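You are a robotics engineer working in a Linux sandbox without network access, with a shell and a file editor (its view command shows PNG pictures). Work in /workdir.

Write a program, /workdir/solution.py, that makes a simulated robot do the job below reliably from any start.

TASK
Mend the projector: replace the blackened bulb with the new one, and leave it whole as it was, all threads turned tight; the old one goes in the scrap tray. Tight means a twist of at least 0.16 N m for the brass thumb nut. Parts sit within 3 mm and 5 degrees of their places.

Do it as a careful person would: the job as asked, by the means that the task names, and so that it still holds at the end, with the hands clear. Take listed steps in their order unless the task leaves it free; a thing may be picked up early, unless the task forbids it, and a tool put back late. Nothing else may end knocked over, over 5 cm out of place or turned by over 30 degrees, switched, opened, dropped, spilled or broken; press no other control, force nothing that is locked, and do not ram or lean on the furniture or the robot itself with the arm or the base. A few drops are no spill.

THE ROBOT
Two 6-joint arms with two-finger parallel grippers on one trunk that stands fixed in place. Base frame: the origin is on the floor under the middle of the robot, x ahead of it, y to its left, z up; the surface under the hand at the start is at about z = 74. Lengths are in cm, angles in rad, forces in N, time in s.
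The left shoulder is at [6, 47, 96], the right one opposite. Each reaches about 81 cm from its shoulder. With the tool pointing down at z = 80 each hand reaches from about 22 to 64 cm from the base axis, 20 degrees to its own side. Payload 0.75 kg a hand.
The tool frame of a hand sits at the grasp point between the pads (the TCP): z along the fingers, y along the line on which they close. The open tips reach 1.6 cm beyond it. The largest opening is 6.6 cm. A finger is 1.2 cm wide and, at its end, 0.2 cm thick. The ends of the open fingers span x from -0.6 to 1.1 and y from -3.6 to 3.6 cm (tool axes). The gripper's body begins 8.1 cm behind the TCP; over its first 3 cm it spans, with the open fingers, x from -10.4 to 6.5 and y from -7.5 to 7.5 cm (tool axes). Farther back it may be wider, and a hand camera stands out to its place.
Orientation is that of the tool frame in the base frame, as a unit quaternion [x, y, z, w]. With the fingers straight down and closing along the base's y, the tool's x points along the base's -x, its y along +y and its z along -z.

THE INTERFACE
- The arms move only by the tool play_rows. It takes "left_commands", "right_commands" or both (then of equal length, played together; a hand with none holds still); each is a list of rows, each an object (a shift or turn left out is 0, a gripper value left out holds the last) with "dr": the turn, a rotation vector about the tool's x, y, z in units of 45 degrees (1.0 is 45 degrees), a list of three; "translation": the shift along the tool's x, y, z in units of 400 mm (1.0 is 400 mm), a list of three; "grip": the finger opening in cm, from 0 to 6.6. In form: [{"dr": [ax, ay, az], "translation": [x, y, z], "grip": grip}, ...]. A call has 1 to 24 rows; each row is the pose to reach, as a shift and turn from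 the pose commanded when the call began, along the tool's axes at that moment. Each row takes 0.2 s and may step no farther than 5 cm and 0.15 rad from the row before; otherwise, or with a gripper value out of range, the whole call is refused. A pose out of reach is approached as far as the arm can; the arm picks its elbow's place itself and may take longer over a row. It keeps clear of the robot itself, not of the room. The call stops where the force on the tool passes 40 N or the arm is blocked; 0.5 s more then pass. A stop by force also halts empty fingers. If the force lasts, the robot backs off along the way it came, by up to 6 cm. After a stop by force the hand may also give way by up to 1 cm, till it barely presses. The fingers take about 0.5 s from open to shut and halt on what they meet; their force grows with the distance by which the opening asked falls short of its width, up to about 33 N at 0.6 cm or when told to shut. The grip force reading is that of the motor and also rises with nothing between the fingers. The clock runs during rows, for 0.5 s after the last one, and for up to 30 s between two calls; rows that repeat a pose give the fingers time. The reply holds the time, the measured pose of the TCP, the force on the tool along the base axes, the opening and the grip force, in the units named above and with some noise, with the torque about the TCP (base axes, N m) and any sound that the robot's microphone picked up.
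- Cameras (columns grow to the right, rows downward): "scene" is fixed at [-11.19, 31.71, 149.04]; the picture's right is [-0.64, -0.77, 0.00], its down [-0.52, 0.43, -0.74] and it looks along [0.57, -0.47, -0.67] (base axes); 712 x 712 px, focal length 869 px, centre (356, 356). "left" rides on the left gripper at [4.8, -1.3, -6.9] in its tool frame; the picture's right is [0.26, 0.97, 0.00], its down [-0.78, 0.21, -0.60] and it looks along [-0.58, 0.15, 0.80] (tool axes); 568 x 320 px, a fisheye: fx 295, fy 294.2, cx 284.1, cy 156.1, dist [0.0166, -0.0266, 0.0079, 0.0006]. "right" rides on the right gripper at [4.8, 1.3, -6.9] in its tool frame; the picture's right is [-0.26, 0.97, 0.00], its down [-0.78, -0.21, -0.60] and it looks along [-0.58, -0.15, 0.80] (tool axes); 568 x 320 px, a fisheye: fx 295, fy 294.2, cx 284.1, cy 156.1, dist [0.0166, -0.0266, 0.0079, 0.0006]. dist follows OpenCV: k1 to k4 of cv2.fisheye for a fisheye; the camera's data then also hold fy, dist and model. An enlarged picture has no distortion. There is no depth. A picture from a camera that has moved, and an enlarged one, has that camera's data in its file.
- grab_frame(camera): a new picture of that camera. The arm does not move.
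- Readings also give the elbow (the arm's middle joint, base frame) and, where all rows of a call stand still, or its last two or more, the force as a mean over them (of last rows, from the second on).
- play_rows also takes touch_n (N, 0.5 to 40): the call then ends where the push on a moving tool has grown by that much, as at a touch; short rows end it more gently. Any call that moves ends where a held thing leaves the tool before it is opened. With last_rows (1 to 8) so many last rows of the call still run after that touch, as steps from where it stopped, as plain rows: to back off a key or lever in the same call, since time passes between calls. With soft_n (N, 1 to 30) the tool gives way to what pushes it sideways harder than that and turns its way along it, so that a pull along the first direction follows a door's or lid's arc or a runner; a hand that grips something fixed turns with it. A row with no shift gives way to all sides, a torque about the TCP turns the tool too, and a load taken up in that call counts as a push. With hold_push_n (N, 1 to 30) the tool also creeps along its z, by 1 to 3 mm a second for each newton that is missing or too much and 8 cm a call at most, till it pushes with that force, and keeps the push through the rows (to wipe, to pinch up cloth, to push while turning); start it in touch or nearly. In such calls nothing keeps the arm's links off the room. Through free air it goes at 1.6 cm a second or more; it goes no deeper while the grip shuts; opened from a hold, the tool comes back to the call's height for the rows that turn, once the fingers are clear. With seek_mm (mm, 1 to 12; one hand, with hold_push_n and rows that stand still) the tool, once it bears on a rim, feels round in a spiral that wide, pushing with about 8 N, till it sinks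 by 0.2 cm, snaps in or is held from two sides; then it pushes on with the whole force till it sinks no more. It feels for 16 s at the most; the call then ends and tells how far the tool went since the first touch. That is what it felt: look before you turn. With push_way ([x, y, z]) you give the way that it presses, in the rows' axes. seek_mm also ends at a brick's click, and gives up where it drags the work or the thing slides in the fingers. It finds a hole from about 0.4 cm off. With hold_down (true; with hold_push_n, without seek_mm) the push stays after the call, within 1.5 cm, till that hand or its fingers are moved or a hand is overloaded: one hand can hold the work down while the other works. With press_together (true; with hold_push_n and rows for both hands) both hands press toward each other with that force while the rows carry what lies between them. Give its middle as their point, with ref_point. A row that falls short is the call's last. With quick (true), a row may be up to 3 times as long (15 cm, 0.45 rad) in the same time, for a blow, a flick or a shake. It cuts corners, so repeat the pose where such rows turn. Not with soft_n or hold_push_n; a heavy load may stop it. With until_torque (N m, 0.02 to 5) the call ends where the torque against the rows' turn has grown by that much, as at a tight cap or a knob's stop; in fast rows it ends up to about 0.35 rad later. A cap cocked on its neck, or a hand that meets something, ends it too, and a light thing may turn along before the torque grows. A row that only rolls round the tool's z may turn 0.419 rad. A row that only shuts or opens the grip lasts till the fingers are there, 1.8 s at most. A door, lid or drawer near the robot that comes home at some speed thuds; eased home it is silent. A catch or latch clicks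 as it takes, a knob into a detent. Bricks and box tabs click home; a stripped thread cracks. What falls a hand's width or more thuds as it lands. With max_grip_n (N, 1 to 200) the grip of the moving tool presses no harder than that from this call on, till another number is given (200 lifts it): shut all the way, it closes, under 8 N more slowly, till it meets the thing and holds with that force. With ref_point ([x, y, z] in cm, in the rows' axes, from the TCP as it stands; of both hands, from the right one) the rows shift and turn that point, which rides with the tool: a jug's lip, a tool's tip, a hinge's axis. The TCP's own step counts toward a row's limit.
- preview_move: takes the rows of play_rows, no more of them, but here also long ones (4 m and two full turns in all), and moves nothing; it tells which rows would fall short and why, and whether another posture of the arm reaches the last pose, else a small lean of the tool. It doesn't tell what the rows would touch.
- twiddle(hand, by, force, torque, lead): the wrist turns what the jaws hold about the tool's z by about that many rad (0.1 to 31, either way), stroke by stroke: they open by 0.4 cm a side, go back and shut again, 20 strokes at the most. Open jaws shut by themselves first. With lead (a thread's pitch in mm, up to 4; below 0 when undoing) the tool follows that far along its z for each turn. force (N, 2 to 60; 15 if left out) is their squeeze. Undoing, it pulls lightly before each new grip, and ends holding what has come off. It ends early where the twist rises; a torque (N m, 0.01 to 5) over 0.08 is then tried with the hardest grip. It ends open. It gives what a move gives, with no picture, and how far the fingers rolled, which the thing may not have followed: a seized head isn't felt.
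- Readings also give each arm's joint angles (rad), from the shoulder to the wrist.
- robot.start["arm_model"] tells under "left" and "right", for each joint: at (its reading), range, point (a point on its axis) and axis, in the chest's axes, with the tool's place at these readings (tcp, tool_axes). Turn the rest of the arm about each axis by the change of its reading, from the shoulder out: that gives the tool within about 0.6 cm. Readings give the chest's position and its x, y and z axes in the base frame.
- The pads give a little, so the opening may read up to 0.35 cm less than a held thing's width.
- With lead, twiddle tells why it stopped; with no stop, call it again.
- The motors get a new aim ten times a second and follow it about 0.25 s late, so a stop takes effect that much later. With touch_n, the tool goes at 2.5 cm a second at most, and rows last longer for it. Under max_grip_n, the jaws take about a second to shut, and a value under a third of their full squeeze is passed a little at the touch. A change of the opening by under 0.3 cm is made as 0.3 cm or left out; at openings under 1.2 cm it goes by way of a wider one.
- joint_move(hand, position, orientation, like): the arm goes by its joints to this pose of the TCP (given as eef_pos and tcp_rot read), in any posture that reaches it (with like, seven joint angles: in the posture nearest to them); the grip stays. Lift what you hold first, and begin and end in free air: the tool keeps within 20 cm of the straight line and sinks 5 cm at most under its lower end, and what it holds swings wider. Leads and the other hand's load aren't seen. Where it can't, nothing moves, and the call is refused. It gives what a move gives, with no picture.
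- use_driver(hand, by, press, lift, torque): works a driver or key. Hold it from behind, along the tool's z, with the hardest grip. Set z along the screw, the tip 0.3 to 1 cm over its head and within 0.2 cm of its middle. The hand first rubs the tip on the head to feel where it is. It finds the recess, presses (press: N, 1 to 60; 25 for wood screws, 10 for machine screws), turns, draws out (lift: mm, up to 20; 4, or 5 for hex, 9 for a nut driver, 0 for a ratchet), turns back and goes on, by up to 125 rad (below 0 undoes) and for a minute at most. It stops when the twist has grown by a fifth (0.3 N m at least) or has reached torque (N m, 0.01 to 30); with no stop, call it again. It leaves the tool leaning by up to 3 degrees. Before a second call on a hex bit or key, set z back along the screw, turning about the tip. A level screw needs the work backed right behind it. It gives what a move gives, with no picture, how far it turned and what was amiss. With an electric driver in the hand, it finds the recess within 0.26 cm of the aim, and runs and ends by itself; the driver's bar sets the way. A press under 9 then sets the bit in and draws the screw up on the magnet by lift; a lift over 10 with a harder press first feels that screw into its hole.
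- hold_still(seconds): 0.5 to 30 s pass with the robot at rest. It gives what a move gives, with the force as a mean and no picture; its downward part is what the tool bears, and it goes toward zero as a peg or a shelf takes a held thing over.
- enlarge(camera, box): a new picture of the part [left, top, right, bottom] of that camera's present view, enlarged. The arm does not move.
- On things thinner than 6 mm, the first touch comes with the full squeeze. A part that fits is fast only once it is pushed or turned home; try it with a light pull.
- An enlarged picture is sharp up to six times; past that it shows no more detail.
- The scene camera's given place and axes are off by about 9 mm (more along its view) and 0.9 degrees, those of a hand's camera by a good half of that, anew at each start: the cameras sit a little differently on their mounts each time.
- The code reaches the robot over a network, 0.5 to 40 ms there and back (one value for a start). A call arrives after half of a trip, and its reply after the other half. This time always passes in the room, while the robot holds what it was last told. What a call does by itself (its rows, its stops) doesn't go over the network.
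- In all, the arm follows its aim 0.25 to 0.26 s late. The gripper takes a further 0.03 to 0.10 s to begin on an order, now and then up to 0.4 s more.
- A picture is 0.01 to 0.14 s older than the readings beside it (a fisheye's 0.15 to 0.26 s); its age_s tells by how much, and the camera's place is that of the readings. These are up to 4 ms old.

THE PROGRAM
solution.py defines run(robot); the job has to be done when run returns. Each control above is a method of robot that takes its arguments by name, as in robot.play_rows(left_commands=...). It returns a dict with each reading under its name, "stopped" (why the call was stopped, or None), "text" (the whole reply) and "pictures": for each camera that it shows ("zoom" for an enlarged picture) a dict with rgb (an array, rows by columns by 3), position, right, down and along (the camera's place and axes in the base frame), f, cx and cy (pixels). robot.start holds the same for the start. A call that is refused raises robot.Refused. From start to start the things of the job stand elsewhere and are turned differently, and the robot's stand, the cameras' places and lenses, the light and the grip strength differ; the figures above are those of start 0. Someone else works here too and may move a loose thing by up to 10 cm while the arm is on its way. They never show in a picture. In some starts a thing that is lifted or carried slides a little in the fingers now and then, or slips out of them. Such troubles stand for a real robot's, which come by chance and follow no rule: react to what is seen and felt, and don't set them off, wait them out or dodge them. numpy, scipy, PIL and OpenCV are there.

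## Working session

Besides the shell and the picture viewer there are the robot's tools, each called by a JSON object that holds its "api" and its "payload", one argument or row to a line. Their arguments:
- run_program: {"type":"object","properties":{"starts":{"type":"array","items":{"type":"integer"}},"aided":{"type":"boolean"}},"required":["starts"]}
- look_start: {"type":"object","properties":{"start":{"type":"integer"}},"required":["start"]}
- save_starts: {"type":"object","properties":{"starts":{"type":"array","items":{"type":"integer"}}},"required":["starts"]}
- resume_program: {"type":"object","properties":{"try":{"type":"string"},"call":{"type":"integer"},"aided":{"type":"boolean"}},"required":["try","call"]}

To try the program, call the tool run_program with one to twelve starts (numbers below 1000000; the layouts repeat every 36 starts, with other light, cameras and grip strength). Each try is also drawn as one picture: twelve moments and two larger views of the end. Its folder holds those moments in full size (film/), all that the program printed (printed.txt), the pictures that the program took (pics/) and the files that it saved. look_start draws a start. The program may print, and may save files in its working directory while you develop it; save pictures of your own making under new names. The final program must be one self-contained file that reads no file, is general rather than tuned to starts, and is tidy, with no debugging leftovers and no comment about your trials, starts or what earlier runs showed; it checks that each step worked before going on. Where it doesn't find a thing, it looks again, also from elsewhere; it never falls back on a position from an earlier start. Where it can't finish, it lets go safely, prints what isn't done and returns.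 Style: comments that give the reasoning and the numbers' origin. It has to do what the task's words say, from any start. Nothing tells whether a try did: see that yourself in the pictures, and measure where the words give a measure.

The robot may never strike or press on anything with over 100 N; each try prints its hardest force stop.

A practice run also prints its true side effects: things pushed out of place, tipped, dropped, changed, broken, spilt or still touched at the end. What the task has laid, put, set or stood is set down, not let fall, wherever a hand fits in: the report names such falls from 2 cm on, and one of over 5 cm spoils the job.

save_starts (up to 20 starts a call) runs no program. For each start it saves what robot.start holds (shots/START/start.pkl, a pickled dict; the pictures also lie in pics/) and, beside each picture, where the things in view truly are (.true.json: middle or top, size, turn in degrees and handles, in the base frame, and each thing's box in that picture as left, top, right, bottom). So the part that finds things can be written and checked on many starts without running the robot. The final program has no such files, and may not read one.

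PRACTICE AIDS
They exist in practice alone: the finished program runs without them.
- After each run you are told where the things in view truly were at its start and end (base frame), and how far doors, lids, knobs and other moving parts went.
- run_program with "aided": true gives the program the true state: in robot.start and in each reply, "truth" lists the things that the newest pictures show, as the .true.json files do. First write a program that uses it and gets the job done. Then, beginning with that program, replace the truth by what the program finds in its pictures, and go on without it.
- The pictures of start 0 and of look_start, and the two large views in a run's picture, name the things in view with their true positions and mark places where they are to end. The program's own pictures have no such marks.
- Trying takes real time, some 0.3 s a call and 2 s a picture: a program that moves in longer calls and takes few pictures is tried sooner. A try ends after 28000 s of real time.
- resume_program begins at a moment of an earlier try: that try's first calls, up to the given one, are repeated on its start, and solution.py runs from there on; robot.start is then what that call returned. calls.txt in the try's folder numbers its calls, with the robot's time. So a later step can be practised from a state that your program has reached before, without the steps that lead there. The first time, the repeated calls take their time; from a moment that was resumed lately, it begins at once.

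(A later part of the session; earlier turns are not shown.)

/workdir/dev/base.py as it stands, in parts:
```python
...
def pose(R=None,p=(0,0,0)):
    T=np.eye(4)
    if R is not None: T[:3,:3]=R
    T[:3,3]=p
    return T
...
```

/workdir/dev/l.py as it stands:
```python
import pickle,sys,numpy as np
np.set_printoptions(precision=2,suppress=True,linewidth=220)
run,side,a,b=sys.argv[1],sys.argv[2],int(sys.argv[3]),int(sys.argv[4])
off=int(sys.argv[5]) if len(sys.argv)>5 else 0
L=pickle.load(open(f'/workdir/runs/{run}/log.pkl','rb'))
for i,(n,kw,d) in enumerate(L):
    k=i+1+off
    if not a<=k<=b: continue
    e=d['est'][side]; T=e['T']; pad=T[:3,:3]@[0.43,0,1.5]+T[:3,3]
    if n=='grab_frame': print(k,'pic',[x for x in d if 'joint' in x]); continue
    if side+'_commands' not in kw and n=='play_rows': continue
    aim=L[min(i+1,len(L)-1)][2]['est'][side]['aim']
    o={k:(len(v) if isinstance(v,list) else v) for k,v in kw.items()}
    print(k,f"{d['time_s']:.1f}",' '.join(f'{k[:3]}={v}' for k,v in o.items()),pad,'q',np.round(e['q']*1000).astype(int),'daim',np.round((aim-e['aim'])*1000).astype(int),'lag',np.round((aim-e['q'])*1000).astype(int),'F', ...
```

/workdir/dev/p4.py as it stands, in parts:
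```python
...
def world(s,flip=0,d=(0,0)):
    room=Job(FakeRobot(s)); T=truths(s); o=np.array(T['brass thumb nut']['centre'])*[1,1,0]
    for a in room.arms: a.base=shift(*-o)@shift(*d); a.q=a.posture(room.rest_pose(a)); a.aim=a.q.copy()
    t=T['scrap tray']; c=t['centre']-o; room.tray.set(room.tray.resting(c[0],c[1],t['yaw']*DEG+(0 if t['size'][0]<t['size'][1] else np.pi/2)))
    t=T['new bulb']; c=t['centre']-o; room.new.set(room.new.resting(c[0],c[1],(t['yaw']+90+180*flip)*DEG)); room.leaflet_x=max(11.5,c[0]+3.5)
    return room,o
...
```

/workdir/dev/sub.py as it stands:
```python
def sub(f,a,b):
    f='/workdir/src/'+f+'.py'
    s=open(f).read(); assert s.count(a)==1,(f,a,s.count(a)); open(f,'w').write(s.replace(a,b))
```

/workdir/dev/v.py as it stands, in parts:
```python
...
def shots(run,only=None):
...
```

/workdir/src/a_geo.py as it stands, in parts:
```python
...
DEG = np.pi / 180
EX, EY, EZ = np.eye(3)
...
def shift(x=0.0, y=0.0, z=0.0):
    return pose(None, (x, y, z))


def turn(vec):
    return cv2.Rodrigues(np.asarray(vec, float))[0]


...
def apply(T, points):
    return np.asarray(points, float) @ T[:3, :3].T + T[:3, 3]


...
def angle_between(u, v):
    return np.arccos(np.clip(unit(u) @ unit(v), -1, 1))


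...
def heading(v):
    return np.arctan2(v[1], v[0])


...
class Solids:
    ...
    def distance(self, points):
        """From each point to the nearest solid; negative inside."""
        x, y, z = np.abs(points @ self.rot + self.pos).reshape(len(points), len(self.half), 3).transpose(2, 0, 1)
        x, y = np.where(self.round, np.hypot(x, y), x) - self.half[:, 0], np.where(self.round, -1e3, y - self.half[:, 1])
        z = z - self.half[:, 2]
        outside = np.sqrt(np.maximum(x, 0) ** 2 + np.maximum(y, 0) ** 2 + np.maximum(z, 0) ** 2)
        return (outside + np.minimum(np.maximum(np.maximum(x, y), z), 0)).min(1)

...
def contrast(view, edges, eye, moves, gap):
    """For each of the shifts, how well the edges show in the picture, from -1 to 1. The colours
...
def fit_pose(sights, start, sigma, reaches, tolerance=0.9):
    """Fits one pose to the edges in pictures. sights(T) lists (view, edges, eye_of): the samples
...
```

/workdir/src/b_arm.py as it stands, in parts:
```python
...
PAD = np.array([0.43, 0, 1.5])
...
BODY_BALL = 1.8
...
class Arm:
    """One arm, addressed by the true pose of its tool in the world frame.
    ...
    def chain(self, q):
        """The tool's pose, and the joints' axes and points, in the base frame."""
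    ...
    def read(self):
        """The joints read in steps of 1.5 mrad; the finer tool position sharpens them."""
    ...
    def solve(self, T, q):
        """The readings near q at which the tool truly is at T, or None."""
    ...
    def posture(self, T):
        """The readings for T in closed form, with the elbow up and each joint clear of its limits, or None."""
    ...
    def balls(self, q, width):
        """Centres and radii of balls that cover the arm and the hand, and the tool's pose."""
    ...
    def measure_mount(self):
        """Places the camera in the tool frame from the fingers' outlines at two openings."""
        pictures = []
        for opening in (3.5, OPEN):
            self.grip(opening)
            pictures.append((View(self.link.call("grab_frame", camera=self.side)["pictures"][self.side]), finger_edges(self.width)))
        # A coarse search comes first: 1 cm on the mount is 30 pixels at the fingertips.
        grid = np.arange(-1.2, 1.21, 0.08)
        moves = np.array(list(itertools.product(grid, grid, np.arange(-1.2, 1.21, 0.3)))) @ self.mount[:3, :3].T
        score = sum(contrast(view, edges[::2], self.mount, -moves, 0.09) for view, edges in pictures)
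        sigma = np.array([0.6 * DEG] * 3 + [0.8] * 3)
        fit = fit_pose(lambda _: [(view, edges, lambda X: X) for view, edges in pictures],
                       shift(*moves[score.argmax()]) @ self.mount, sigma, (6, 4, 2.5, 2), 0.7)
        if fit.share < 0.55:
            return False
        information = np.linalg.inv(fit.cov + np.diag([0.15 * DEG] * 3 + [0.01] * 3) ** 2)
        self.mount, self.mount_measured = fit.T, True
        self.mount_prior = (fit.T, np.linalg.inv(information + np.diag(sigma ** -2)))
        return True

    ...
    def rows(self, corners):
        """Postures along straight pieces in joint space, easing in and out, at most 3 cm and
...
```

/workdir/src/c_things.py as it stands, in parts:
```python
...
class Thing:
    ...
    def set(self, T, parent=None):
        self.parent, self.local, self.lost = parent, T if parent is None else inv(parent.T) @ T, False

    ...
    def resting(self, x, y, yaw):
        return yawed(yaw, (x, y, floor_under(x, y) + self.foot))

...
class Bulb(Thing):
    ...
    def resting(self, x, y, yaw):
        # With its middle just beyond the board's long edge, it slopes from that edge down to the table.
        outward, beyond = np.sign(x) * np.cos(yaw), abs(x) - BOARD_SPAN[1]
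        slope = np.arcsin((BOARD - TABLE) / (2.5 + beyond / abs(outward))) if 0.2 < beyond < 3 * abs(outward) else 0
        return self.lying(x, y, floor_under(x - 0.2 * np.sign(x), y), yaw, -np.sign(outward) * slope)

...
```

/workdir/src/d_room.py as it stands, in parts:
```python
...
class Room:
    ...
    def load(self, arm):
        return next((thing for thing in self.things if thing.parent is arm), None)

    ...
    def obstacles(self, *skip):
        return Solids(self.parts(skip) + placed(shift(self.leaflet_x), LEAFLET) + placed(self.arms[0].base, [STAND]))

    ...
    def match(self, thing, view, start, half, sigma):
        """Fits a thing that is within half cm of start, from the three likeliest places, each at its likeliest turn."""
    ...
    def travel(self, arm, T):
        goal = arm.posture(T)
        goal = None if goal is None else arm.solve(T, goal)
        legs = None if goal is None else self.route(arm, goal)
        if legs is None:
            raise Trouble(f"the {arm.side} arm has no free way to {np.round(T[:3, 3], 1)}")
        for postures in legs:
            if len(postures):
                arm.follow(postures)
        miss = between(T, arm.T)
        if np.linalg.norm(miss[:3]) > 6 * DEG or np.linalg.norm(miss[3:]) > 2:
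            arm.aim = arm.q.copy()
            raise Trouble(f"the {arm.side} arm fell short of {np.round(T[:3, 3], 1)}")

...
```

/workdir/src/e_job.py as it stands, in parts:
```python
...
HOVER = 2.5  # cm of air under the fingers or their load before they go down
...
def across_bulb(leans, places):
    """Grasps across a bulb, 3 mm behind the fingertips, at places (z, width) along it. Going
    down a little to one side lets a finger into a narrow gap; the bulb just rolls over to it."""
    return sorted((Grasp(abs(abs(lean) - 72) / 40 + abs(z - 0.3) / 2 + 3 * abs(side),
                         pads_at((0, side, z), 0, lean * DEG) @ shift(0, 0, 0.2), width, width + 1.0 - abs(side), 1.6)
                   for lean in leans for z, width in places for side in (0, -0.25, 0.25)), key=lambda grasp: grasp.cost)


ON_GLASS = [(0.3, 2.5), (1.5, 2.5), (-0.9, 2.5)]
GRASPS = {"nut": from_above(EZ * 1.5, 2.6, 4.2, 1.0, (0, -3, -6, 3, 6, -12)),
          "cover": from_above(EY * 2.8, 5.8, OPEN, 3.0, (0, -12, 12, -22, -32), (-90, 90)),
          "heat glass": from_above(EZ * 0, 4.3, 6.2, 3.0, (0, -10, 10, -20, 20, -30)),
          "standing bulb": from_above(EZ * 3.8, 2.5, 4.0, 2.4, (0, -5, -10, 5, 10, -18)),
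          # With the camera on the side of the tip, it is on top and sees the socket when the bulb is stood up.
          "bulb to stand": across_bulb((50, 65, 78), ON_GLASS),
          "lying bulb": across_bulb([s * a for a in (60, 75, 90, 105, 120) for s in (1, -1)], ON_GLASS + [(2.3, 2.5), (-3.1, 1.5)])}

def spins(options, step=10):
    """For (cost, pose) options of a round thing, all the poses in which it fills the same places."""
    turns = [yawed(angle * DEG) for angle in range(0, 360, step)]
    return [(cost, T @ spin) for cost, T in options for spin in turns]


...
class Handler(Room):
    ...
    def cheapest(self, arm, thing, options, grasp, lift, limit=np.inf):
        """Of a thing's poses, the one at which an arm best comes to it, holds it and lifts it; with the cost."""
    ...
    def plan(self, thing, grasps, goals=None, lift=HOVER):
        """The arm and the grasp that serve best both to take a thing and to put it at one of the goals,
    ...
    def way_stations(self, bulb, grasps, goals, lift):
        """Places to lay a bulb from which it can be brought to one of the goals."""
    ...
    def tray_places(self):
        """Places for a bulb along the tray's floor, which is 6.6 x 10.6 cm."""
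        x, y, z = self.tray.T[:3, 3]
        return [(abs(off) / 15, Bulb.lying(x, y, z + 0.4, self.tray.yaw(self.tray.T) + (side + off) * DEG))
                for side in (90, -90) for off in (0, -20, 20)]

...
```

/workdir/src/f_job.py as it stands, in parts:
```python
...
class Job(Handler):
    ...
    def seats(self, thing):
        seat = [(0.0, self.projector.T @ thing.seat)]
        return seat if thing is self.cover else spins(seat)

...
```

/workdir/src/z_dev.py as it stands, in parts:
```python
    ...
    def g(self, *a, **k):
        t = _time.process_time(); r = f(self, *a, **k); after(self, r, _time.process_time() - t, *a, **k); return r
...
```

```bash
cd /workdir && cat > /tmp/e3.py <<'E'
exec(open('dev/sub.py').read())
sub('b_arm','''        # A coarse search comes first: 1 cm on the mount is 30 pixels at the fingertips.
        grid = np.arange(-1.2, 1.21, 0.08)
        moves = np.array(list(itertools.product(grid, grid, np.arange(-1.2, 1.21, 0.3)))) @ self.mount[:3, :3].T
        score = sum(contrast(view, edges[::2], self.mount, -moves, 0.09) for view, edges in pictures)
        sigma = np.array([0.6 * DEG] * 3 + [0.8] * 3)
        fit = fit_pose(lambda _: [(view, edges, lambda X: X) for view, edges in pictures],
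                       shift(*moves[score.argmax()]) @ self.mount, sigma, (6, 4, 2.5, 2), 0.7)
        if fit.share < 0.55:
''','''        # 1 cm on the mount is 30 pixels at the fingertips, so each fit starts from a coarse search at one depth.
        axis, sigma, fits = np.arange(-1.44, 1.45, 0.08), np.array([0.6 * DEG] * 3 + [0.8] * 3), []
        for depth in np.arange(-1.8, 1.81, 0.2):
            moves = np.array(list(itertools.product(axis, axis, [depth]))) @ self.mount[:3, :3].T
            score = sum(contrast(view, edges[::2], self.mount, -moves, 0.09) for view, edges in pictures)
            fits.append(fit_pose(lambda _: [(view, edges, lambda X: X) for view, edges in pictures],
                                 shift(*moves[score.argmax()]) @ self.mount, sigma, (6, 4, 2.5, 2), 0.7))
        fit = max(fits, key=lambda fit: fit.good)
        if fit.share < 0.75:
''')
E
python3 /tmp/e3.py; cat > dev/mm2.py <<'E'
exec(open('/workdir/dev/v.py').read())
for run in sys.argv[1:]:
  V=shots(run); ks=sorted(V)
  L=pickle.load(open(f'/workdir/runs/{run}/log.pkl','rb'))
  for a,b in zip(ks,ks[1:]):
    va,vb=V[a],V[b]
    if va.cam==vb.cam and abs(va.est[va.cam]['width']-3.5)<.2:
        final=L[-1][2]['est'][va.cam]['mount']; arm=Arm.__new__(Arm); arm.mount=va.est[va.cam]['mount']; arm.side=va.cam
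        it=iter((va,vb)); cur=[None]
        def grip(w): cur[0]=next(it); arm.width=cur[0].est[va.cam]['width']; cur[0].mask[:]=False
        arm.grip=grip; _V=View; View=lambda p:cur[0]
        class Lk:
            def call(s,*a,**k): return {'pictures':{va.cam:0}}
        arm.link=Lk(); t=time.time(); r=arm.measure_mount(); View=_V
        print(run[9:],va.cam,r,arm.mount[:3,3]-final[:3,3],f'{time.time()-t:.1f}s')
E
OMP_NUM_THREADS=1 python3 dev/mm2.py 027_start107 027_start106 027_start97 027_start102;  python3 dev/l.py 027_start107 right 53 58 | cut -c1-220; grep -n "fell short" -B3 runs/027_start107/trace.txt | cut -c1-150
```

```text
107 left True [-0.03  0.03 -0.03] 0.7s
107 left True [-0.03  0.01 -0.02] 0.7s
107 left True [-0.02  0.01 -0.02] 0.7s
107 right True [ 0.01  0.01 -0.  ] 0.7s
107 right True [ 0.03  0.01 -0.  ] 0.7s
107 right True [0.01 0.   0.01] 0.6s
106 left True [-0.   -0.01 -0.  ] 0.6s
106 right True [0.02 0.04 0.03] 0.6s
106 right True [0.05 0.02 0.02] 0.6s
106 right True [ 0.03 -0.01  0.01] 0.6s
97 left True [-0.03  0.01 -0.03] 0.6s
97 right True [ 0.02  0.06 -0.2 ] 0.7s
102 left True [-0. -0. -0.] 0.6s
102 right True [ 0.01 -0.01  0.01] 0.6s
53 pic []
54 pic []
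55 104.4 rig=16 [-3.07  0.28 92.57] q [1084  854  814  -52  799 2210] daim [-248  -57  103  663 -236  418] lag [0 0 0 0 0 0] F [5.7, 11.7, 0.2] Mz -0.05 w 6.6 0.1 
57 106.7 rig=3 [-3.07  0.29 93.26] q [1084  847  807  -52  809 2210] daim [  0 -11 -10   2   7  -3] lag [ 0 -4 -3  2 -2 -3] F [0.7, 2.1, -3.6] Mz -0.02 w 6.6 0.1 
58 108.5 rig=6 [-3.87 -1.45 97.74] q [1083  707  929  -54  796 2215] daim [   4 -134  125   -4  -11    3] lag [ 4  2  0 -1 -1 -5] F [5.8, 11.1, 0.3] Mz -0.02 w 6.6 0.1 
25-[49 96s] travel right [-8.33  0.48 94.63] q [ 1.33  0.91  0.73 -0.71  1.03  1.79] err [ 0.02 -0.14 -0.4 ] 0.1s
26-[53 100s] mount right True [ 4.81  1.62 -6.8 ]
27-[54 100s] camera 0.7s (180, 200, array([-1.14, -0.27,  0.67]), array([1.69, 1.64, 1.75]))
28:[55 104s] TROUBLE the right arm fell short of [-3.2 -0.7 95.7]
```

```bash
cd /workdir && python3 - <<'E'
import pickle,glob,collections,re
L=pickle.load(open('runs/027_start107/log.pkl','rb'))
print([l for l in L[54][2]['text'].splitlines() if not re.match(r'(left|right)_|time|chest',l)][:3])
C=collections.Counter()
for f in glob.glob('runs/02[012]_*/log.pkl'):
    for i,(n,kw,d) in enumerate(pickle.load(open(f,'rb'))):
        if n=='play_rows':
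            for l in d['text'].splitlines():
                if not re.match(r'(left|right)_|time|chest|truly|truth',l): C[re.sub(r'[\d.]+','#',l)[:150]]+=1
for k,v in C.most_common(20): print(v,k)
E
```

```text
["right joints allow a turn about the tool's z of: [0.873, -5.236]"]
18044 left joints allow a turn about the tool's z of: [#, -#]
3491 right joints allow a turn about the tool's z of: [#, -#]
33 heard: pop
32 stops so far: #, the hardest at # N
31 heard: snap
24 stopped in row # (left hand): the held thing left the tool; the commanded pose is now the measured one
3 left joints allow a turn about the tool's z of: [#, #]
1 stopped in row # (right hand): the held thing left the tool; the commanded pose is now the measured one
1 heard: thud
1 stopped in row # (left hand): the force on the tool passed its limit at # N (the readings are from after the stop); the commanded pose is now the meas
```

```bash
cd /workdir && python3 - <<'E'
exec(open('/workdir/dev/p4.py').read().split("if __name__")[0])
L=pickle.load(open('runs/027_start107/log.pkl','rb'))
job,o=world(35); arm=job.arms[1]
aim=L[54][2]['est']['right']['aim']; rows=L[54][1]['right_commands']
T0=arm.chain(aim)[0]; arm.base=np.eye(4); q=aim.copy()
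for r in rows[1::2]:
    T=T0@pose(turn(np.array(r['dr'])*np.pi/4),np.array(r['translation'])*40); q=arm.solve(T,q)
    c,rad,_=arm.balls(q,6.6)
    print(q, 'bracket gap %.1f'%(cdist(c[rad==BODY_BALL],c[-9:-3]).min()-3.5))
print('got',L[54][2]['est']['right']['q'], 'left at', L[54][2]['left_eef_pos'], L[54][2]['time_s']-L[52][2].get('time_s',0), len(rows), arm.limits.T)
E
```

```text
[ 1.31  0.9   0.74 -0.65  1.01  1.82] bracket gap 9.9
[ 1.26  0.88  0.75 -0.53  0.97  1.9 ] bracket gap 10.0
[ 1.21  0.87  0.76 -0.4   0.93  1.98] bracket gap 10.1
[ 1.16  0.85  0.78 -0.27  0.88  2.07] bracket gap 10.2
[ 1.12  0.84  0.79 -0.15  0.84  2.14] bracket gap 10.3
[ 1.09  0.83  0.8  -0.08  0.82  2.19] bracket gap 10.4
[ 1.08  0.83  0.8  -0.05  0.81  2.21] bracket gap 10.5
[ 1.08  0.83  0.8  -0.05  0.81  2.21] bracket gap 10.5
got [ 1.08  0.85  0.81 -0.05  0.8   2.21] left at [27.31, 49.97, 105.74] 104.4 16 [[-2.95 -1.72  0.62 -2.95  0.3  -2.95]
 [ 2.95  1.12  3.01  2.95  2.1   2.95]]
```

```bash
cd /workdir && sed -n 1,30p src/c_things.py | cut -c1-170; cat > /tmp/d1.py <<'E'
exec(open('/workdir/dev/p4.py').read().split("if __name__")[0])
for d in ((0,0),np.random.default_rng(119).normal(0,.7,2),(-1.5,1.5)):
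    self,o=world(19,d=d); b=self.new; print(d,o,b.T[:3,3],heading(b.T[:3,2])/DEG,self.leaflet_x)
    self.nut.set(self.nut.resting(-6,36,0)); self.cover.set(self.cover.resting(4,30,0)); self.glass.set(self.glass.resting(-6,30,0)); self.old.set(self.old.resting(0,-18,1.57))
    for more in (0,3,10):
        self.leaflet_x+=more
        G=GRASPS['lying bulb']; p=self.plan(b,G)
        ok=sorted({round(angle_between(g.T[:3,2],-EZ)/DEG) for g in G if self.cheapest(self.arms[0],b,spins([(0,b.T)]),g,HOVER)[1] is not None})
        st=self.way_stations(b,GRASPS['bulb to stand'],self.seats(b),b.lift); print('  ',more,p.cost,ok,len(st),self.plan(b,G,spins(st)).cost)
E
OMP_NUM_THREADS=1 python3 /tmp/d1.py
```

```text
# ------------------------------------------------------------------ the things

TABLE, BOARD = 74.0, 75.0  # heights of the table and of the lap board on it
BOARD_SPAN = (-9.5, 9.5, -22.6, 39.4)
SOCKET = shift(0, 4.3, 0)  # in the projector's frame, whose origin is the stud's foot, on the lamp plate
THREAD = 0.612  # cm that the nut rises till it is off: six turns at a pitch of 1 mm, and a little for slip
HARD = 26  # N: a grip that holds against about 22 N along the pads
FURNITURE = [box(-40, 60, -70, 90, 60, TABLE), box(*BOARD_SPAN, TABLE, BOARD),
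             box(-2.5, 2.5, -12.2, -7.2, BOARD, 76.8)]  # the last is the wooden block
# The leaflet, 26.5 cm high, stands anywhere behind this plane, which leans back by 20 degrees as it does.
LEAFLET = placed(pose(turn(EY * 20 * DEG), (0, 0, TABLE)), [box(0, 40, -60, 60, -1, 28.5)])
STAND = box(-30, 19, -70, 70, 0, 83.5)  # the robot's own, in the base frame


def floor_under(x, y):
    x0, x1, y0, y1 = BOARD_SPAN
    return BOARD if x0 < x < x1 and y0 < y < y1 else TABLE


def louvre_edges():
    """Six slots of 4 x 0.3 cm, 0.8 apart. Their short ends count double, as they alone tell x."""
    parts = []
    for y, s in itertools.product(2.4 + 0.8 * np.arange(6), (-1, 1)):
        parts.append(line((-2, y + 0.15 * s, 0), (2, y + 0.15 * s, 0), 0.45, s * EY, LIGHT))
        parts += [line((2 * s, y - 0.15, 0), (2 * s, y + 0.15, 0), 0.3, s * EX, LIGHT, 0.1)] * 2
    return np.vstack(parts)


(0, 0) [51.7 10.1  0. ] [ 9.4   0.2  76.25] 160.0 12.899999999999999
   0 inf [] 24 inf
   3 8.148822770633036 [60] 24 12.023392318217246
   10 8.148822770633036 [60] 24 12.023392318217246
[-0.58  1.26] [51.7 10.1  0. ] [ 9.4   0.2  76.25] 160.0 12.899999999999999
   0 inf [] 24 inf
   3 inf [] 24 inf
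   10 inf [] 24 inf
(-1.5, 1.5) [51.7 10.1  0. ] [ 9.4   0.2  76.25] 160.0 12.899999999999999
   0 inf [] 24 inf
   3 inf [] 24 inf
   10 inf [] 24 inf
```

```bash
cd /workdir && cat > /tmp/e4.py <<'E'
exec(open('dev/sub.py').read())
sub('e_job','''          "lying bulb": across_bulb([s * a for a in (60, 75, 90, 105, 120) for s in (1, -1)], ON_GLASS + [(2.3, 2.5), (-3.1, 1.5)])}''',
'''          "lying bulb": across_bulb([s * a for a in (40, 50, 60, 75, 90, 105, 120, 130, 140) for s in (1, -1)],
                                    ON_GLASS + [(2.3, 2.5), (-3.1, 1.5)])}''')
sub('d_room','np.linalg.norm(miss[3:]) > 2:','np.linalg.norm(miss[3:]) > 3:')
E
python3 /tmp/e4.py; time OMP_NUM_THREADS=1 python3 /tmp/d1.py;  cat > /tmp/d2.py <<'E'
exec(open('/workdir/dev/p4.py').read().split("if __name__")[0])
for d in ((0,0),np.random.default_rng(108).normal(0,.7,2)):
    self,o=world(8,d=d); b=self.old; print(d,o,self.new.T[:3,3],self.tray.T[:3,3])
    self.nut.set(self.nut.resting(-6,36,0)); self.cover.set(self.cover.resting(4,30,0)); self.glass.set(self.glass.resting(-6,30,0)); self.old.set(self.old.resting(-14,36,1.57))
    G=GRASPS['lying bulb']
    st=self.way_stations(b,G,spins(self.tray_places()),4); print([(round(float(c),1),*T[:2,3].round().astype(int).tolist(),round(heading(T[:3,2])/DEG)) for c,T in st])
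    print(self.plan(b,G).cost,self.plan(b,G,spins(st)).cost,self.plan(b,G,spins(self.tray_places()),4).cost)
E
time OMP_NUM_THREADS=1 python3 /tmp/d2.py
```

```text
(0, 0) [51.7 10.1  0. ] [ 9.4   0.2  76.25] 160.0 12.899999999999999
   0 inf [] 24 inf
   3 8.148822770633036 [60] 24 12.023392318217246
   10 8.148822770633036 [60] 24 12.023392318217246
[-0.58  1.26] [51.7 10.1  0. ] [ 9.4   0.2  76.25] 160.0 12.899999999999999
   0 inf [] 24 inf
   3 inf [] 24 inf
   10 inf [] 24 inf
(-1.5, 1.5) [51.7 10.1  0. ] [ 9.4   0.2  76.25] 160.0 12.899999999999999
   0 inf [] 24 inf
   3 inf [] 24 inf
   10 inf [] 24 inf
(0, 0) [36.7  0.1  0. ] [ -5.3  -11.2   76.25] [  5.2 -17.7  75. ]
[(2.9, -14, -3, -45), (2.9, -14, -6, -45), (3.0, -14, 0, -45), (3.1, -14, -9, -45), (3.3, -14, -12, -45), (3.4, -14, 3, -45), (3.4, -14, -15, -45), (3.5, -14, 6, -45), (3.6, -14, -18, -45), (4.2, -14, 9, -45), (4.8, -14, -6, 45), (5.3, -14, -9, 45), (5.5, -14, -12, 45)]
3.359392972890152 8.825627198260765 inf
[2.05 0.04] [36.7  0.1  0. ] [ -5.3  -11.2   76.25] [  5.2 -17.7  75. ]
[]
inf inf inf
real	0m29.861s
user	0m29.783s
sys	0m0.047s

real	0m7.039s
user	0m6.957s
sys	0m0.068s
```

```bash
cd /workdir && cat > /tmp/d1.py <<'E'
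exec(open('/workdir/dev/p4.py').read().split("if __name__")[0])
self,o=world(19,d=(-.58,1.26)); b=self.new; arm=self.arms[0]
self.nut.set(self.nut.resting(-6,36,0)); self.cover.set(self.cover.resting(4,30,0)); self.glass.set(self.glass.resting(-6,30,0)); self.old.set(self.old.resting(0,-18,1.57))
self.leaflet_x+=3; solids=self.obstacles(b); R=[]
for g in GRASPS['lying bulb']:
    if abs(apply(g.T,PAD)[1])>.1: continue
    for k,(_,T) in enumerate(spins([(0,b.T)])):
        tool=T@g.T; res=[]
        for X,w in ((tool,g.opening),(shift(0,0,2.5)@tool,g.width),(tool@shift(0,0,-g.depth-HOVER),g.opening)):
            q=arm.posture(X) if X[2,2]<0 else None
            if q is None: res.append((-9,'reach')); continue
            c,r,_=arm.balls(q,w); dd=solids.distance(c)-r; i=dd.argmin(); res.append((round(float(dd[i]),2),float(r[i]),c[i].round().tolist()))
        R.append((min(x[0] for x in res),round(angle_between(g.T[:3,2],-EZ)/DEG),round(float(apply(g.T,PAD)[2]),1),k*10,res))
R.sort(key=lambda r:-r[0])
for r in R[:6]: print(r)
R.sort(key=lambda r:-r[4][0][0])
for r in R[:4]: print(r)
E
OMP_NUM_THREADS=1 python3 /tmp/d1.py
```

```text
(-0.98, 60, -1.0, 200, [(-0.98, 2.2, [2.0, 3.0, 82.0]), (0.48, 1.8, [4.0, 8.0, 89.0]), (-0.79, 1.8, [3.0, 9.0, 89.0])])
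(-1.22, 60, -1.0, 190, [(-0.78, 2.2, [2.0, 3.0, 82.0]), (0.69, 2.2, [2.0, 3.0, 84.0]), (-1.22, 1.8, [1.0, -0.0, 89.0])])
(-1.31, 50, -3.2, 200, [(-1.31, 2.2, [3.0, 2.0, 80.0]), (0.08, 1.8, [3.0, 8.0, 89.0]), (-1.25, 1.8, [2.0, 9.0, 88.0])])
(-1.5, 50, -3.2, 190, [(-1.5, 2.2, [3.0, 2.0, 80.0]), (0.62, 2.2, [3.0, 2.0, 83.0]), (-0.91, 1.8, [1.0, -1.0, 87.0])])
(-1.52, 50, 1.4, 330, [(-1.52, 1.8, [-2.0, -2.0, 80.0]), (-1.32, 1.8, [-0.0, 1.0, 86.0]), (-1.5, 1.8, [-1.0, 0.0, 88.0])])
(-1.61, 50, 0.2, 350, [(-1.61, 1.8, [0.0, 0.0, 86.0]), (-1.61, 1.8, [0.0, 0.0, 88.0]), (-1.58, 1.8, [1.0, 0.0, 88.0])])
(-1.9, 60, -1.0, 0, [(-0.55, 1.8, [-2.0, 6.0, 82.0]), (-0.2, 1.8, [1.0, 2.0, 90.0]), (-1.9, 1.8, [0.0, 0.0, 88.0])])
(-1.96, 60, -1.0, 10, [(-0.63, 1.8, [-2.0, 5.0, 82.0]), (0.16, 1.8, [2.0, -1.0, 87.0]), (-1.96, 1.8, [0.0, -0.0, 88.0])])
(-1.22, 60, -1.0, 190, [(-0.78, 2.2, [2.0, 3.0, 82.0]), (0.69, 2.2, [2.0, 3.0, 84.0]), (-1.22, 1.8, [1.0, -0.0, 89.0])])
(-1.67, 75, 2.2, 10, [(-0.83, 1.8, [1.0, -1.0, 86.0]), (-0.83, 1.8, [1.0, -1.0, 89.0]), (-1.67, 1.8, [0.0, 0.0, 90.0])])
```

```bash
cd /workdir; wc -l src/*.py; ls; ls runs | tail -20
```

```text
   349 src/a_geo.py
   433 src/b_arm.py
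   144 src/c_things.py
   365 src/d_room.py
   274 src/e_job.py
   436 src/f_job.py
    10 src/mk.py
   119 src/z_dev.py
  2130 total
dev
pics
runs
shots
solution.py
src
src_020
src_021
start0
tab.py
022_start107
022_start76
022_start77
022_start80
022_start82
022_start84
022_start85
022_start86
022_start90
022_start91
022_start97
022_start98
023_start84
024_start84
025_start84
026_start84
027_start102
027_start106
027_start107
027_start97
```

```bash
cd /workdir; cat src/e_job.py
```

```text
# ------------------------------------------------------------------ handling

# A way to hold a thing: the tool's pose in its frame, its width between the pads, the opening
# to go round it with, and how far it reaches past the fingertips toward the hand.
Grasp = namedtuple("Grasp", "cost T width opening depth")
Plan = namedtuple("Plan", "cost arm grasp")
FIRM = 25  # N: the most that a push fit takes
HOVER = 2.5  # cm of air under the fingers or their load before they go down
CENTRED = -np.arctan2(PAD[0], PAD[2] - WRIST[2])  # the lean that puts the wrist right over the pads' middle


def pads_at(point, yaw=0.0, lean=0.0):
    """The tool's pose with the pads' middle at a point."""
    return pose(tool_down(yaw, lean), point) @ shift(*-PAD)


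def from_above(point, width, opening, depth, leans, yaws=(0,)):
    """Grasps of an upright thing whose top is at the point. A lean helps only with reach, so it costs."""
    return [Grasp(2 * i / len(leans), pads_at(point - EZ * depth, yaw * DEG, CENTRED + lean * DEG), width, opening, depth)
            for i, lean in enumerate(leans) for yaw in yaws]


def across_bulb(leans, places):
    """Grasps across a bulb, 3 mm behind the fingertips, at places (z, width) along it. Going
    down a little to one side lets a finger into a narrow gap; the bulb just rolls over to it."""
    return sorted((Grasp(abs(abs(lean) - 72) / 40 + abs(z - 0.3) / 2 + 3 * abs(side),
                         pads_at((0, side, z), 0, lean * DEG) @ shift(0, 0, 0.2), width, width + 1.0 - abs(side), 1.6)
                   for lean in leans for z, width in places for side in (0, -0.25, 0.25)), key=lambda grasp: grasp.cost)


ON_GLASS = [(0.3, 2.5), (1.5, 2.5), (-0.9, 2.5)]
GRASPS = {"nut": from_above(EZ * 1.5, 2.6, 4.2, 1.0, (0, -3, -6, 3, 6, -12)),
          "cover": from_above(EY * 2.8, 5.8, OPEN, 3.0, (0, -12, 12, -22, -32), (-90, 90)),
          "heat glass": from_above(EZ * 0, 4.3, 6.2, 3.0, (0, -10, 10, -20, 20, -30)),
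          "standing bulb": from_above(EZ * 3.8, 2.5, 4.0, 2.4, (0, -5, -10, 5, 10, -18)),
          # With the camera on the side of the tip, it is on top and sees the socket when the bulb is stood up.
          "bulb to stand": across_bulb((50, 65, 78), ON_GLASS),
          "lying bulb": across_bulb([s * a for a in (40, 50, 60, 75, 90, 105, 120, 130, 140) for s in (1, -1)],
                                    ON_GLASS + [(2.3, 2.5), (-3.1, 1.5)])}


def spins(options, step=10):
    """For (cost, pose) options of a round thing, all the poses in which it fills the same places."""
    turns = [yawed(angle * DEG) for angle in range(0, 360, step)]
    return [(cost, T @ spin) for cost, T in options for spin in turns]


def pinched(local):
    """Where a thing in the tool frame comes to lie when the fingers shut on it: midway, along the pads."""
    axis = local[:3, 2]
    T = shift(*PAD) @ pose(turn(np.cross(axis, unit(axis * [1, 0, 1])))) @ shift(*-PAD) @ local
    return shift(0, -T[1, 3]) @ T


class Handler(Room):
    """Plans and makes the moves that take a thing and put it somewhere else."""

    def spots(self, thing, wish):
        """Free places on the board, and on the table before it, each with a cost; the best first."""
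        standing = Solids(self.parts([thing])[2:])
        options = []
        for x, y in itertools.product((-14, -6.5, -3, 0, 3, 6), np.arange(-18, 37, 3)):
            for yaw in np.arange(0, thing.symmetry, 45 * DEG) if thing.symmetry else [0]:
                T = thing.resting(x, y, yaw)
                T = shift(*(T[:3, 3] - apply(T, thing.points.mean(0)))[:2]) @ T
                points = apply(T, thing.points[::3])
                low, high = points.min(0) - 0.6, points.max(0) + 0.6
                gap = standing.distance(points).min()
                if gap > 1.4 and floor_under(*low[:2]) == floor_under(*high[:2]) == floor_under(x, y):
                    options.append((0.08 * np.hypot(x - wish[0], y - wish[1]) + 2 / min(gap, 4), T))
        return sorted(options, key=lambda option: option[0])

    def strain(self, arm, T, width, solids, force=0):
        """A cost for a pose that grows as it nears an obstacle or a joint's limit, and with
        how far the soft joints give sideways under an upright force."""
        q = arm.posture(T) if T[2, 2] < 0 and solids.distance(apply(T, finger_pair(width)[::3])).min() > 0.1 else None
        other = self.pressing and self.pressing.balls(self.pressing.q, 0)
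        gap = 0 if q is None else self.clearance(arm, q, width, solids, None, other)
        if gap <= 0.1:
            return np.inf
        J = arm.jacobian(q, PAD)[3:] if force else np.zeros((3, 6))
        return 0.5 / min(gap, 2.5) + 0.04 / (arm.slack(q) + 0.02) + np.linalg.norm(J[:2] @ (J[2] * force / STIFFNESS))

    def cheapest(self, arm, thing, options, grasp, lift, limit=np.inf):
        """Of a thing's poses, the one at which an arm best comes to it, holds it and lifts it; with the cost."""
        solids, best = self.obstacles(thing), (limit, None)
        for cost, T in sorted(options, key=lambda option: option[0]):
            tool = T @ grasp.T
            force = FIRM if isinstance(thing, Bulb) and min(T[2, 2], -grasp.T[2, 2]) > 0.9 else 0
            for X, width, load in ((tool, grasp.opening, force), (shift(0, 0, lift) @ tool, grasp.width, 0),
                                   (tool @ shift(0, 0, -grasp.depth - HOVER), grasp.opening, 0)):
                if cost < best[0]:
                    cost += self.strain(arm, X, width, solids, load)
            if cost < best[0]:
                best = (cost, T)
        return best

    def plan(self, thing, grasps, goals=None, lift=HOVER):
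        """The arm and the grasp that serve best both to take a thing and to put it at one of the goals,
        coming down by lift."""
        starts = [(0.0, thing.T)] if thing is self.cover else spins([(0.0, thing.T)])
        rise = thing.lift if thing.parent is self.projector else HOVER
        best = Plan(np.inf, None, None)
        for grasp, arm in itertools.product(grasps, [arm for arm in self.arms if arm is not self.pressing]):
            cost, start = self.cheapest(arm, thing, starts, grasp, rise, best.cost - grasp.cost)
            if start is not None and goals is not None:
                held = grasp._replace(T=inv(pinched(inv(grasp.T))))
                put, goal = self.cheapest(arm, thing, goals, held, lift, best.cost - grasp.cost - cost)
                cost += np.inf if goal is None else put
            if start is not None and grasp.cost + cost < best.cost:
                best = Plan(grasp.cost + cost, arm, grasp._replace(T=inv(thing.T) @ start @ grasp.T))
        return best

    def way_stations(self, bulb, grasps, goals, lift):
        """Places to lay a bulb from which it can be brought to one of the goals."""
        ways = [(arm, grasp) for grasp in grasps[:3] for arm in self.arms
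                if self.cheapest(arm, bulb, goals, grasp, lift)[1] is not None]
        stations = []
        for cost, T in self.spots(bulb, (-6, -4))[:160]:
            onward = [self.cheapest(arm, bulb, spins([(cost + grasp.cost, T)], 180), grasp, HOVER)[0] for arm, grasp in ways]
            stations.append((min(onward, default=np.inf), T))
        return sorted((station for station in stations if station[0] < np.inf), key=lambda station: station[0])[:24]

    def tray_places(self):
        """Places for a bulb along the tray's floor, which is 6.6 x 10.6 cm."""
        x, y, z = self.tray.T[:3, 3]
        return [(abs(off) / 15, Bulb.lying(x, y, z + 0.4, self.tray.yaw(self.tray.T) + (side + off) * DEG))
                for side in (90, -90) for off in (0, -20, 20)]

    @staticmethod
    def sloping(places):
        """For a bulb that is held by its tip: the lying poses with that end raised. It then sinks by 1.6 cm at most."""
        return [(cost + rise / 8, Bulb.lying(T[0, 3], T[1, 3], T[2, 3] - 1.25, heading(T[:3, 2]), rise * DEG))
                for cost, T in places for rise in (18, 26, 34)]

    def approach(self, plan, thing):
        """Brings the open fingers round a thing, looking twice on the way."""
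        _, arm, grasp = plan
        if arm is None:
            thing.lost = thing.parent is None
            raise Trouble(f"neither hand can get at the {thing.name}")
        self.rest(self.other(arm))
        self.travel(arm, thing.T @ grasp.T @ shift(0, 0, -grasp.depth - HOVER))
        planned, near = thing.T, grasp.T @ shift(0, 0, -grasp.depth - 0.6)
        if not self.sight(self.look(arm, OPEN), thing, 2.0):
            (thing.parent or thing).lost = True
            raise Trouble(f"the {thing.name} is not where it was")
        if np.linalg.norm(between(planned, thing.T)[3:5]) > 1.3:
            raise Trouble(f"the {thing.name} is not quite where it was")
        arm.move(thing.T @ near)
        self.sight(self.look(arm, grasp.opening), thing, 0.4)
        arm.settle(thing.T @ near, across=0.07)
        short = arm.advance(thing.T @ grasp.T, 0.5)
        if short > 0.45:
            raise Trouble(f"the fingers met something {short:.1f} cm short of the {thing.name}")

    def pinch(self, arm, thing, grasp, squeeze):
        # The pads give by up to 0.35 cm; a bulb's collar may get between them instead of its base.
        width = arm.grip(0, squeeze)
        if not grasp.width - 0.45 < width < max(grasp.width + 0.15, 2.6):
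            if thing.parent is None or width < grasp.width / 3:
                thing.mislay()
            raise Trouble(f"the fingers shut to {width:.1f} cm on the {thing.name}")
        thing.grasp = grasp

    def take(self, plan, thing):
        """Grips a thing and lifts it clear."""
        self.approach(plan, thing)
        self.pinch(plan.arm, thing, plan.grasp, thing.squeeze)
        self.lift(plan.arm, thing)

    def lift(self, arm, thing):
        """Raises a gripped thing clear of its place, going higher if it slides in the fingers."""
        top = thing.T[2, 3] + (thing.lift if thing.parent is self.projector else HOVER)
        thing.parent, thing.local = arm, pinched(inv(arm.T) @ thing.T)
        for _ in range(2):
            if top - thing.T[2, 3] > 0.4:
                arm.move(shift(0, 0, top - thing.T[2, 3]) @ arm.T, 4.0, False)
                self.check_load(arm)

    def holds(self, arm):
        return arm.width > self.load(arm).grasp.width - 0.7

    def lose(self, thing):
        """Notes that a thing has fallen: back into its seat if it was right above it, else anywhere."""
        height = self.above_seat(thing)
        if height is not None and height < thing.lift + 2.5:
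            thing.set(self.projector.T @ thing.seat @ shift(0, 0, THREAD * (thing is self.nut)), self.projector)
        else:
            thing.set(self.levelled(thing, thing.T))
            thing.mislay()

    def check_load(self, arm):
        """Makes sure that the hand holds its load, and looks how. Gives the picture if that showed it."""
        thing = self.load(arm)
        if not self.holds(arm):
            raise Trouble(f"the {thing.name} slipped out of the fingers")
        # The blackened bulb does not stand out against the black fingers.
        view = None if thing is self.old else self.look(arm)
        return view if view and self.sight_load(view, arm) else None

    def best_goal(self, arm, goals, lift):
        """The best of the goals for the load as it is held, or None."""
        thing = self.load(arm)
        return self.cheapest(arm, thing, goals, thing.grasp._replace(T=inv(thing.local)), lift)[1]

    def carry(self, arm, goals, lift):
        """Carries the load to lift cm above the best of the goals, and gives that goal."""
        thing, goal = self.load(arm), self.best_goal(arm, goals, lift)
        if goal is None:
            raise Trouble(f"the {arm.side} arm cannot bring the {thing.name} to its place")
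        self.rest(self.other(arm))
        self.travel(arm, shift(0, 0, lift) @ goal @ inv(thing.local))
        self.check_load(arm)
        return goal

    def let_go(self, arm, grasp, way=None):
        """Opens the hand and takes it away, back along its fingers if no other way is given."""
        arm.grip(grasp.opening)
        way = -arm.T[:3, 2] if way is None else way
        arm.move(shift(*way * (grasp.depth + HOVER)) @ arm.T, 4.0, False)

    def set_down(self, arm, goal):
        """Lowers the load onto the floor at the goal, which it is above, and lets go."""
        thing = self.load(arm)
        arm.move(shift(0, 0, 1.5) @ goal @ inv(thing.local))
        short = arm.advance(shift(0, 0, -0.8) @ goal @ inv(thing.local)) - 0.8
        if short > 1.3:
            raise Trouble(f"something is under the {thing.name}")
        thing.set(self.levelled(thing, thing.T))
        self.let_go(arm, thing.grasp, EZ)
        thing.lost = not self.sight(self.look(arm, OPEN), thing, 2.0)

    def insert(self, arm, goal, leeway, proof=None):
        """Lowers the load into its seat, a pose on the projector, trying a little to each side where it
        catches. It is in once it is within leeway cm of the seat's height, and any further proof succeeds."""
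        thing = self.load(arm)
        axis = thing.local[:3, 2]

        def aim(height):
            return shift(*offset + EZ * height) @ self.projector.T @ yawed(twist * DEG) @ goal @ inv(thing.local)

        def height():
            return thing.T[2, 3] - (self.projector.T @ goal)[2, 3]

        def check():
            view = self.check_load(arm)
            if not view or angle_between(axis, thing.local[:3, 2]) > 10 * DEG:
                raise Trouble(f"the {thing.name} has swung in the fingers")
            return view

        # A picture tells least along the line of sight. Each fit takes up a miss of about 1.5 mm,
        # which at the cover's far end is a twist about the stud of not much over a degree.
        along = unit(((arm.T @ arm.mount)[:3, 3] - thing.T[:3, 3]) * [1, 1, 0])
        twists = [(0, 0, 1.5), (0, 0, -1.5)] if thing is self.cover else []
        for a, b, twist in [(0, 0, 0)] * 2 + twists + [(1, 0, 0), (-1, 0, 0), (0, 1, 0), (0, -1, 0), (2, 0, 0), (-2, 0, 0)]:
            offset = 0.18 * (a * along + b * np.cross(EZ, along))
            # All the close fits begin within 1.5 cm of the seat.
            if height() > 2.5:
                arm.settle(aim(height()), thing.local[:3, 3])
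                arm.advance(aim(1.9), 0.6)
            if height() < 2.5:
                # Nut and bulb leave their seats in view, so one picture shows how far they are off.
                if thing in (self.nut, self.new):
                    self.sight(check(), self.projector, 0.3)
                arm.settle(aim(1.9), thing.local[:3, 3])
                arm.advance(aim(-0.5), 0.25)
            check()
            if height() < leeway and (proof is None or proof(arm)):
                return
            arm.move(aim(max(1.9, height() + 0.9)), 2.0, False)
        raise Trouble(f"the {thing.name} does not go into its seat")
```

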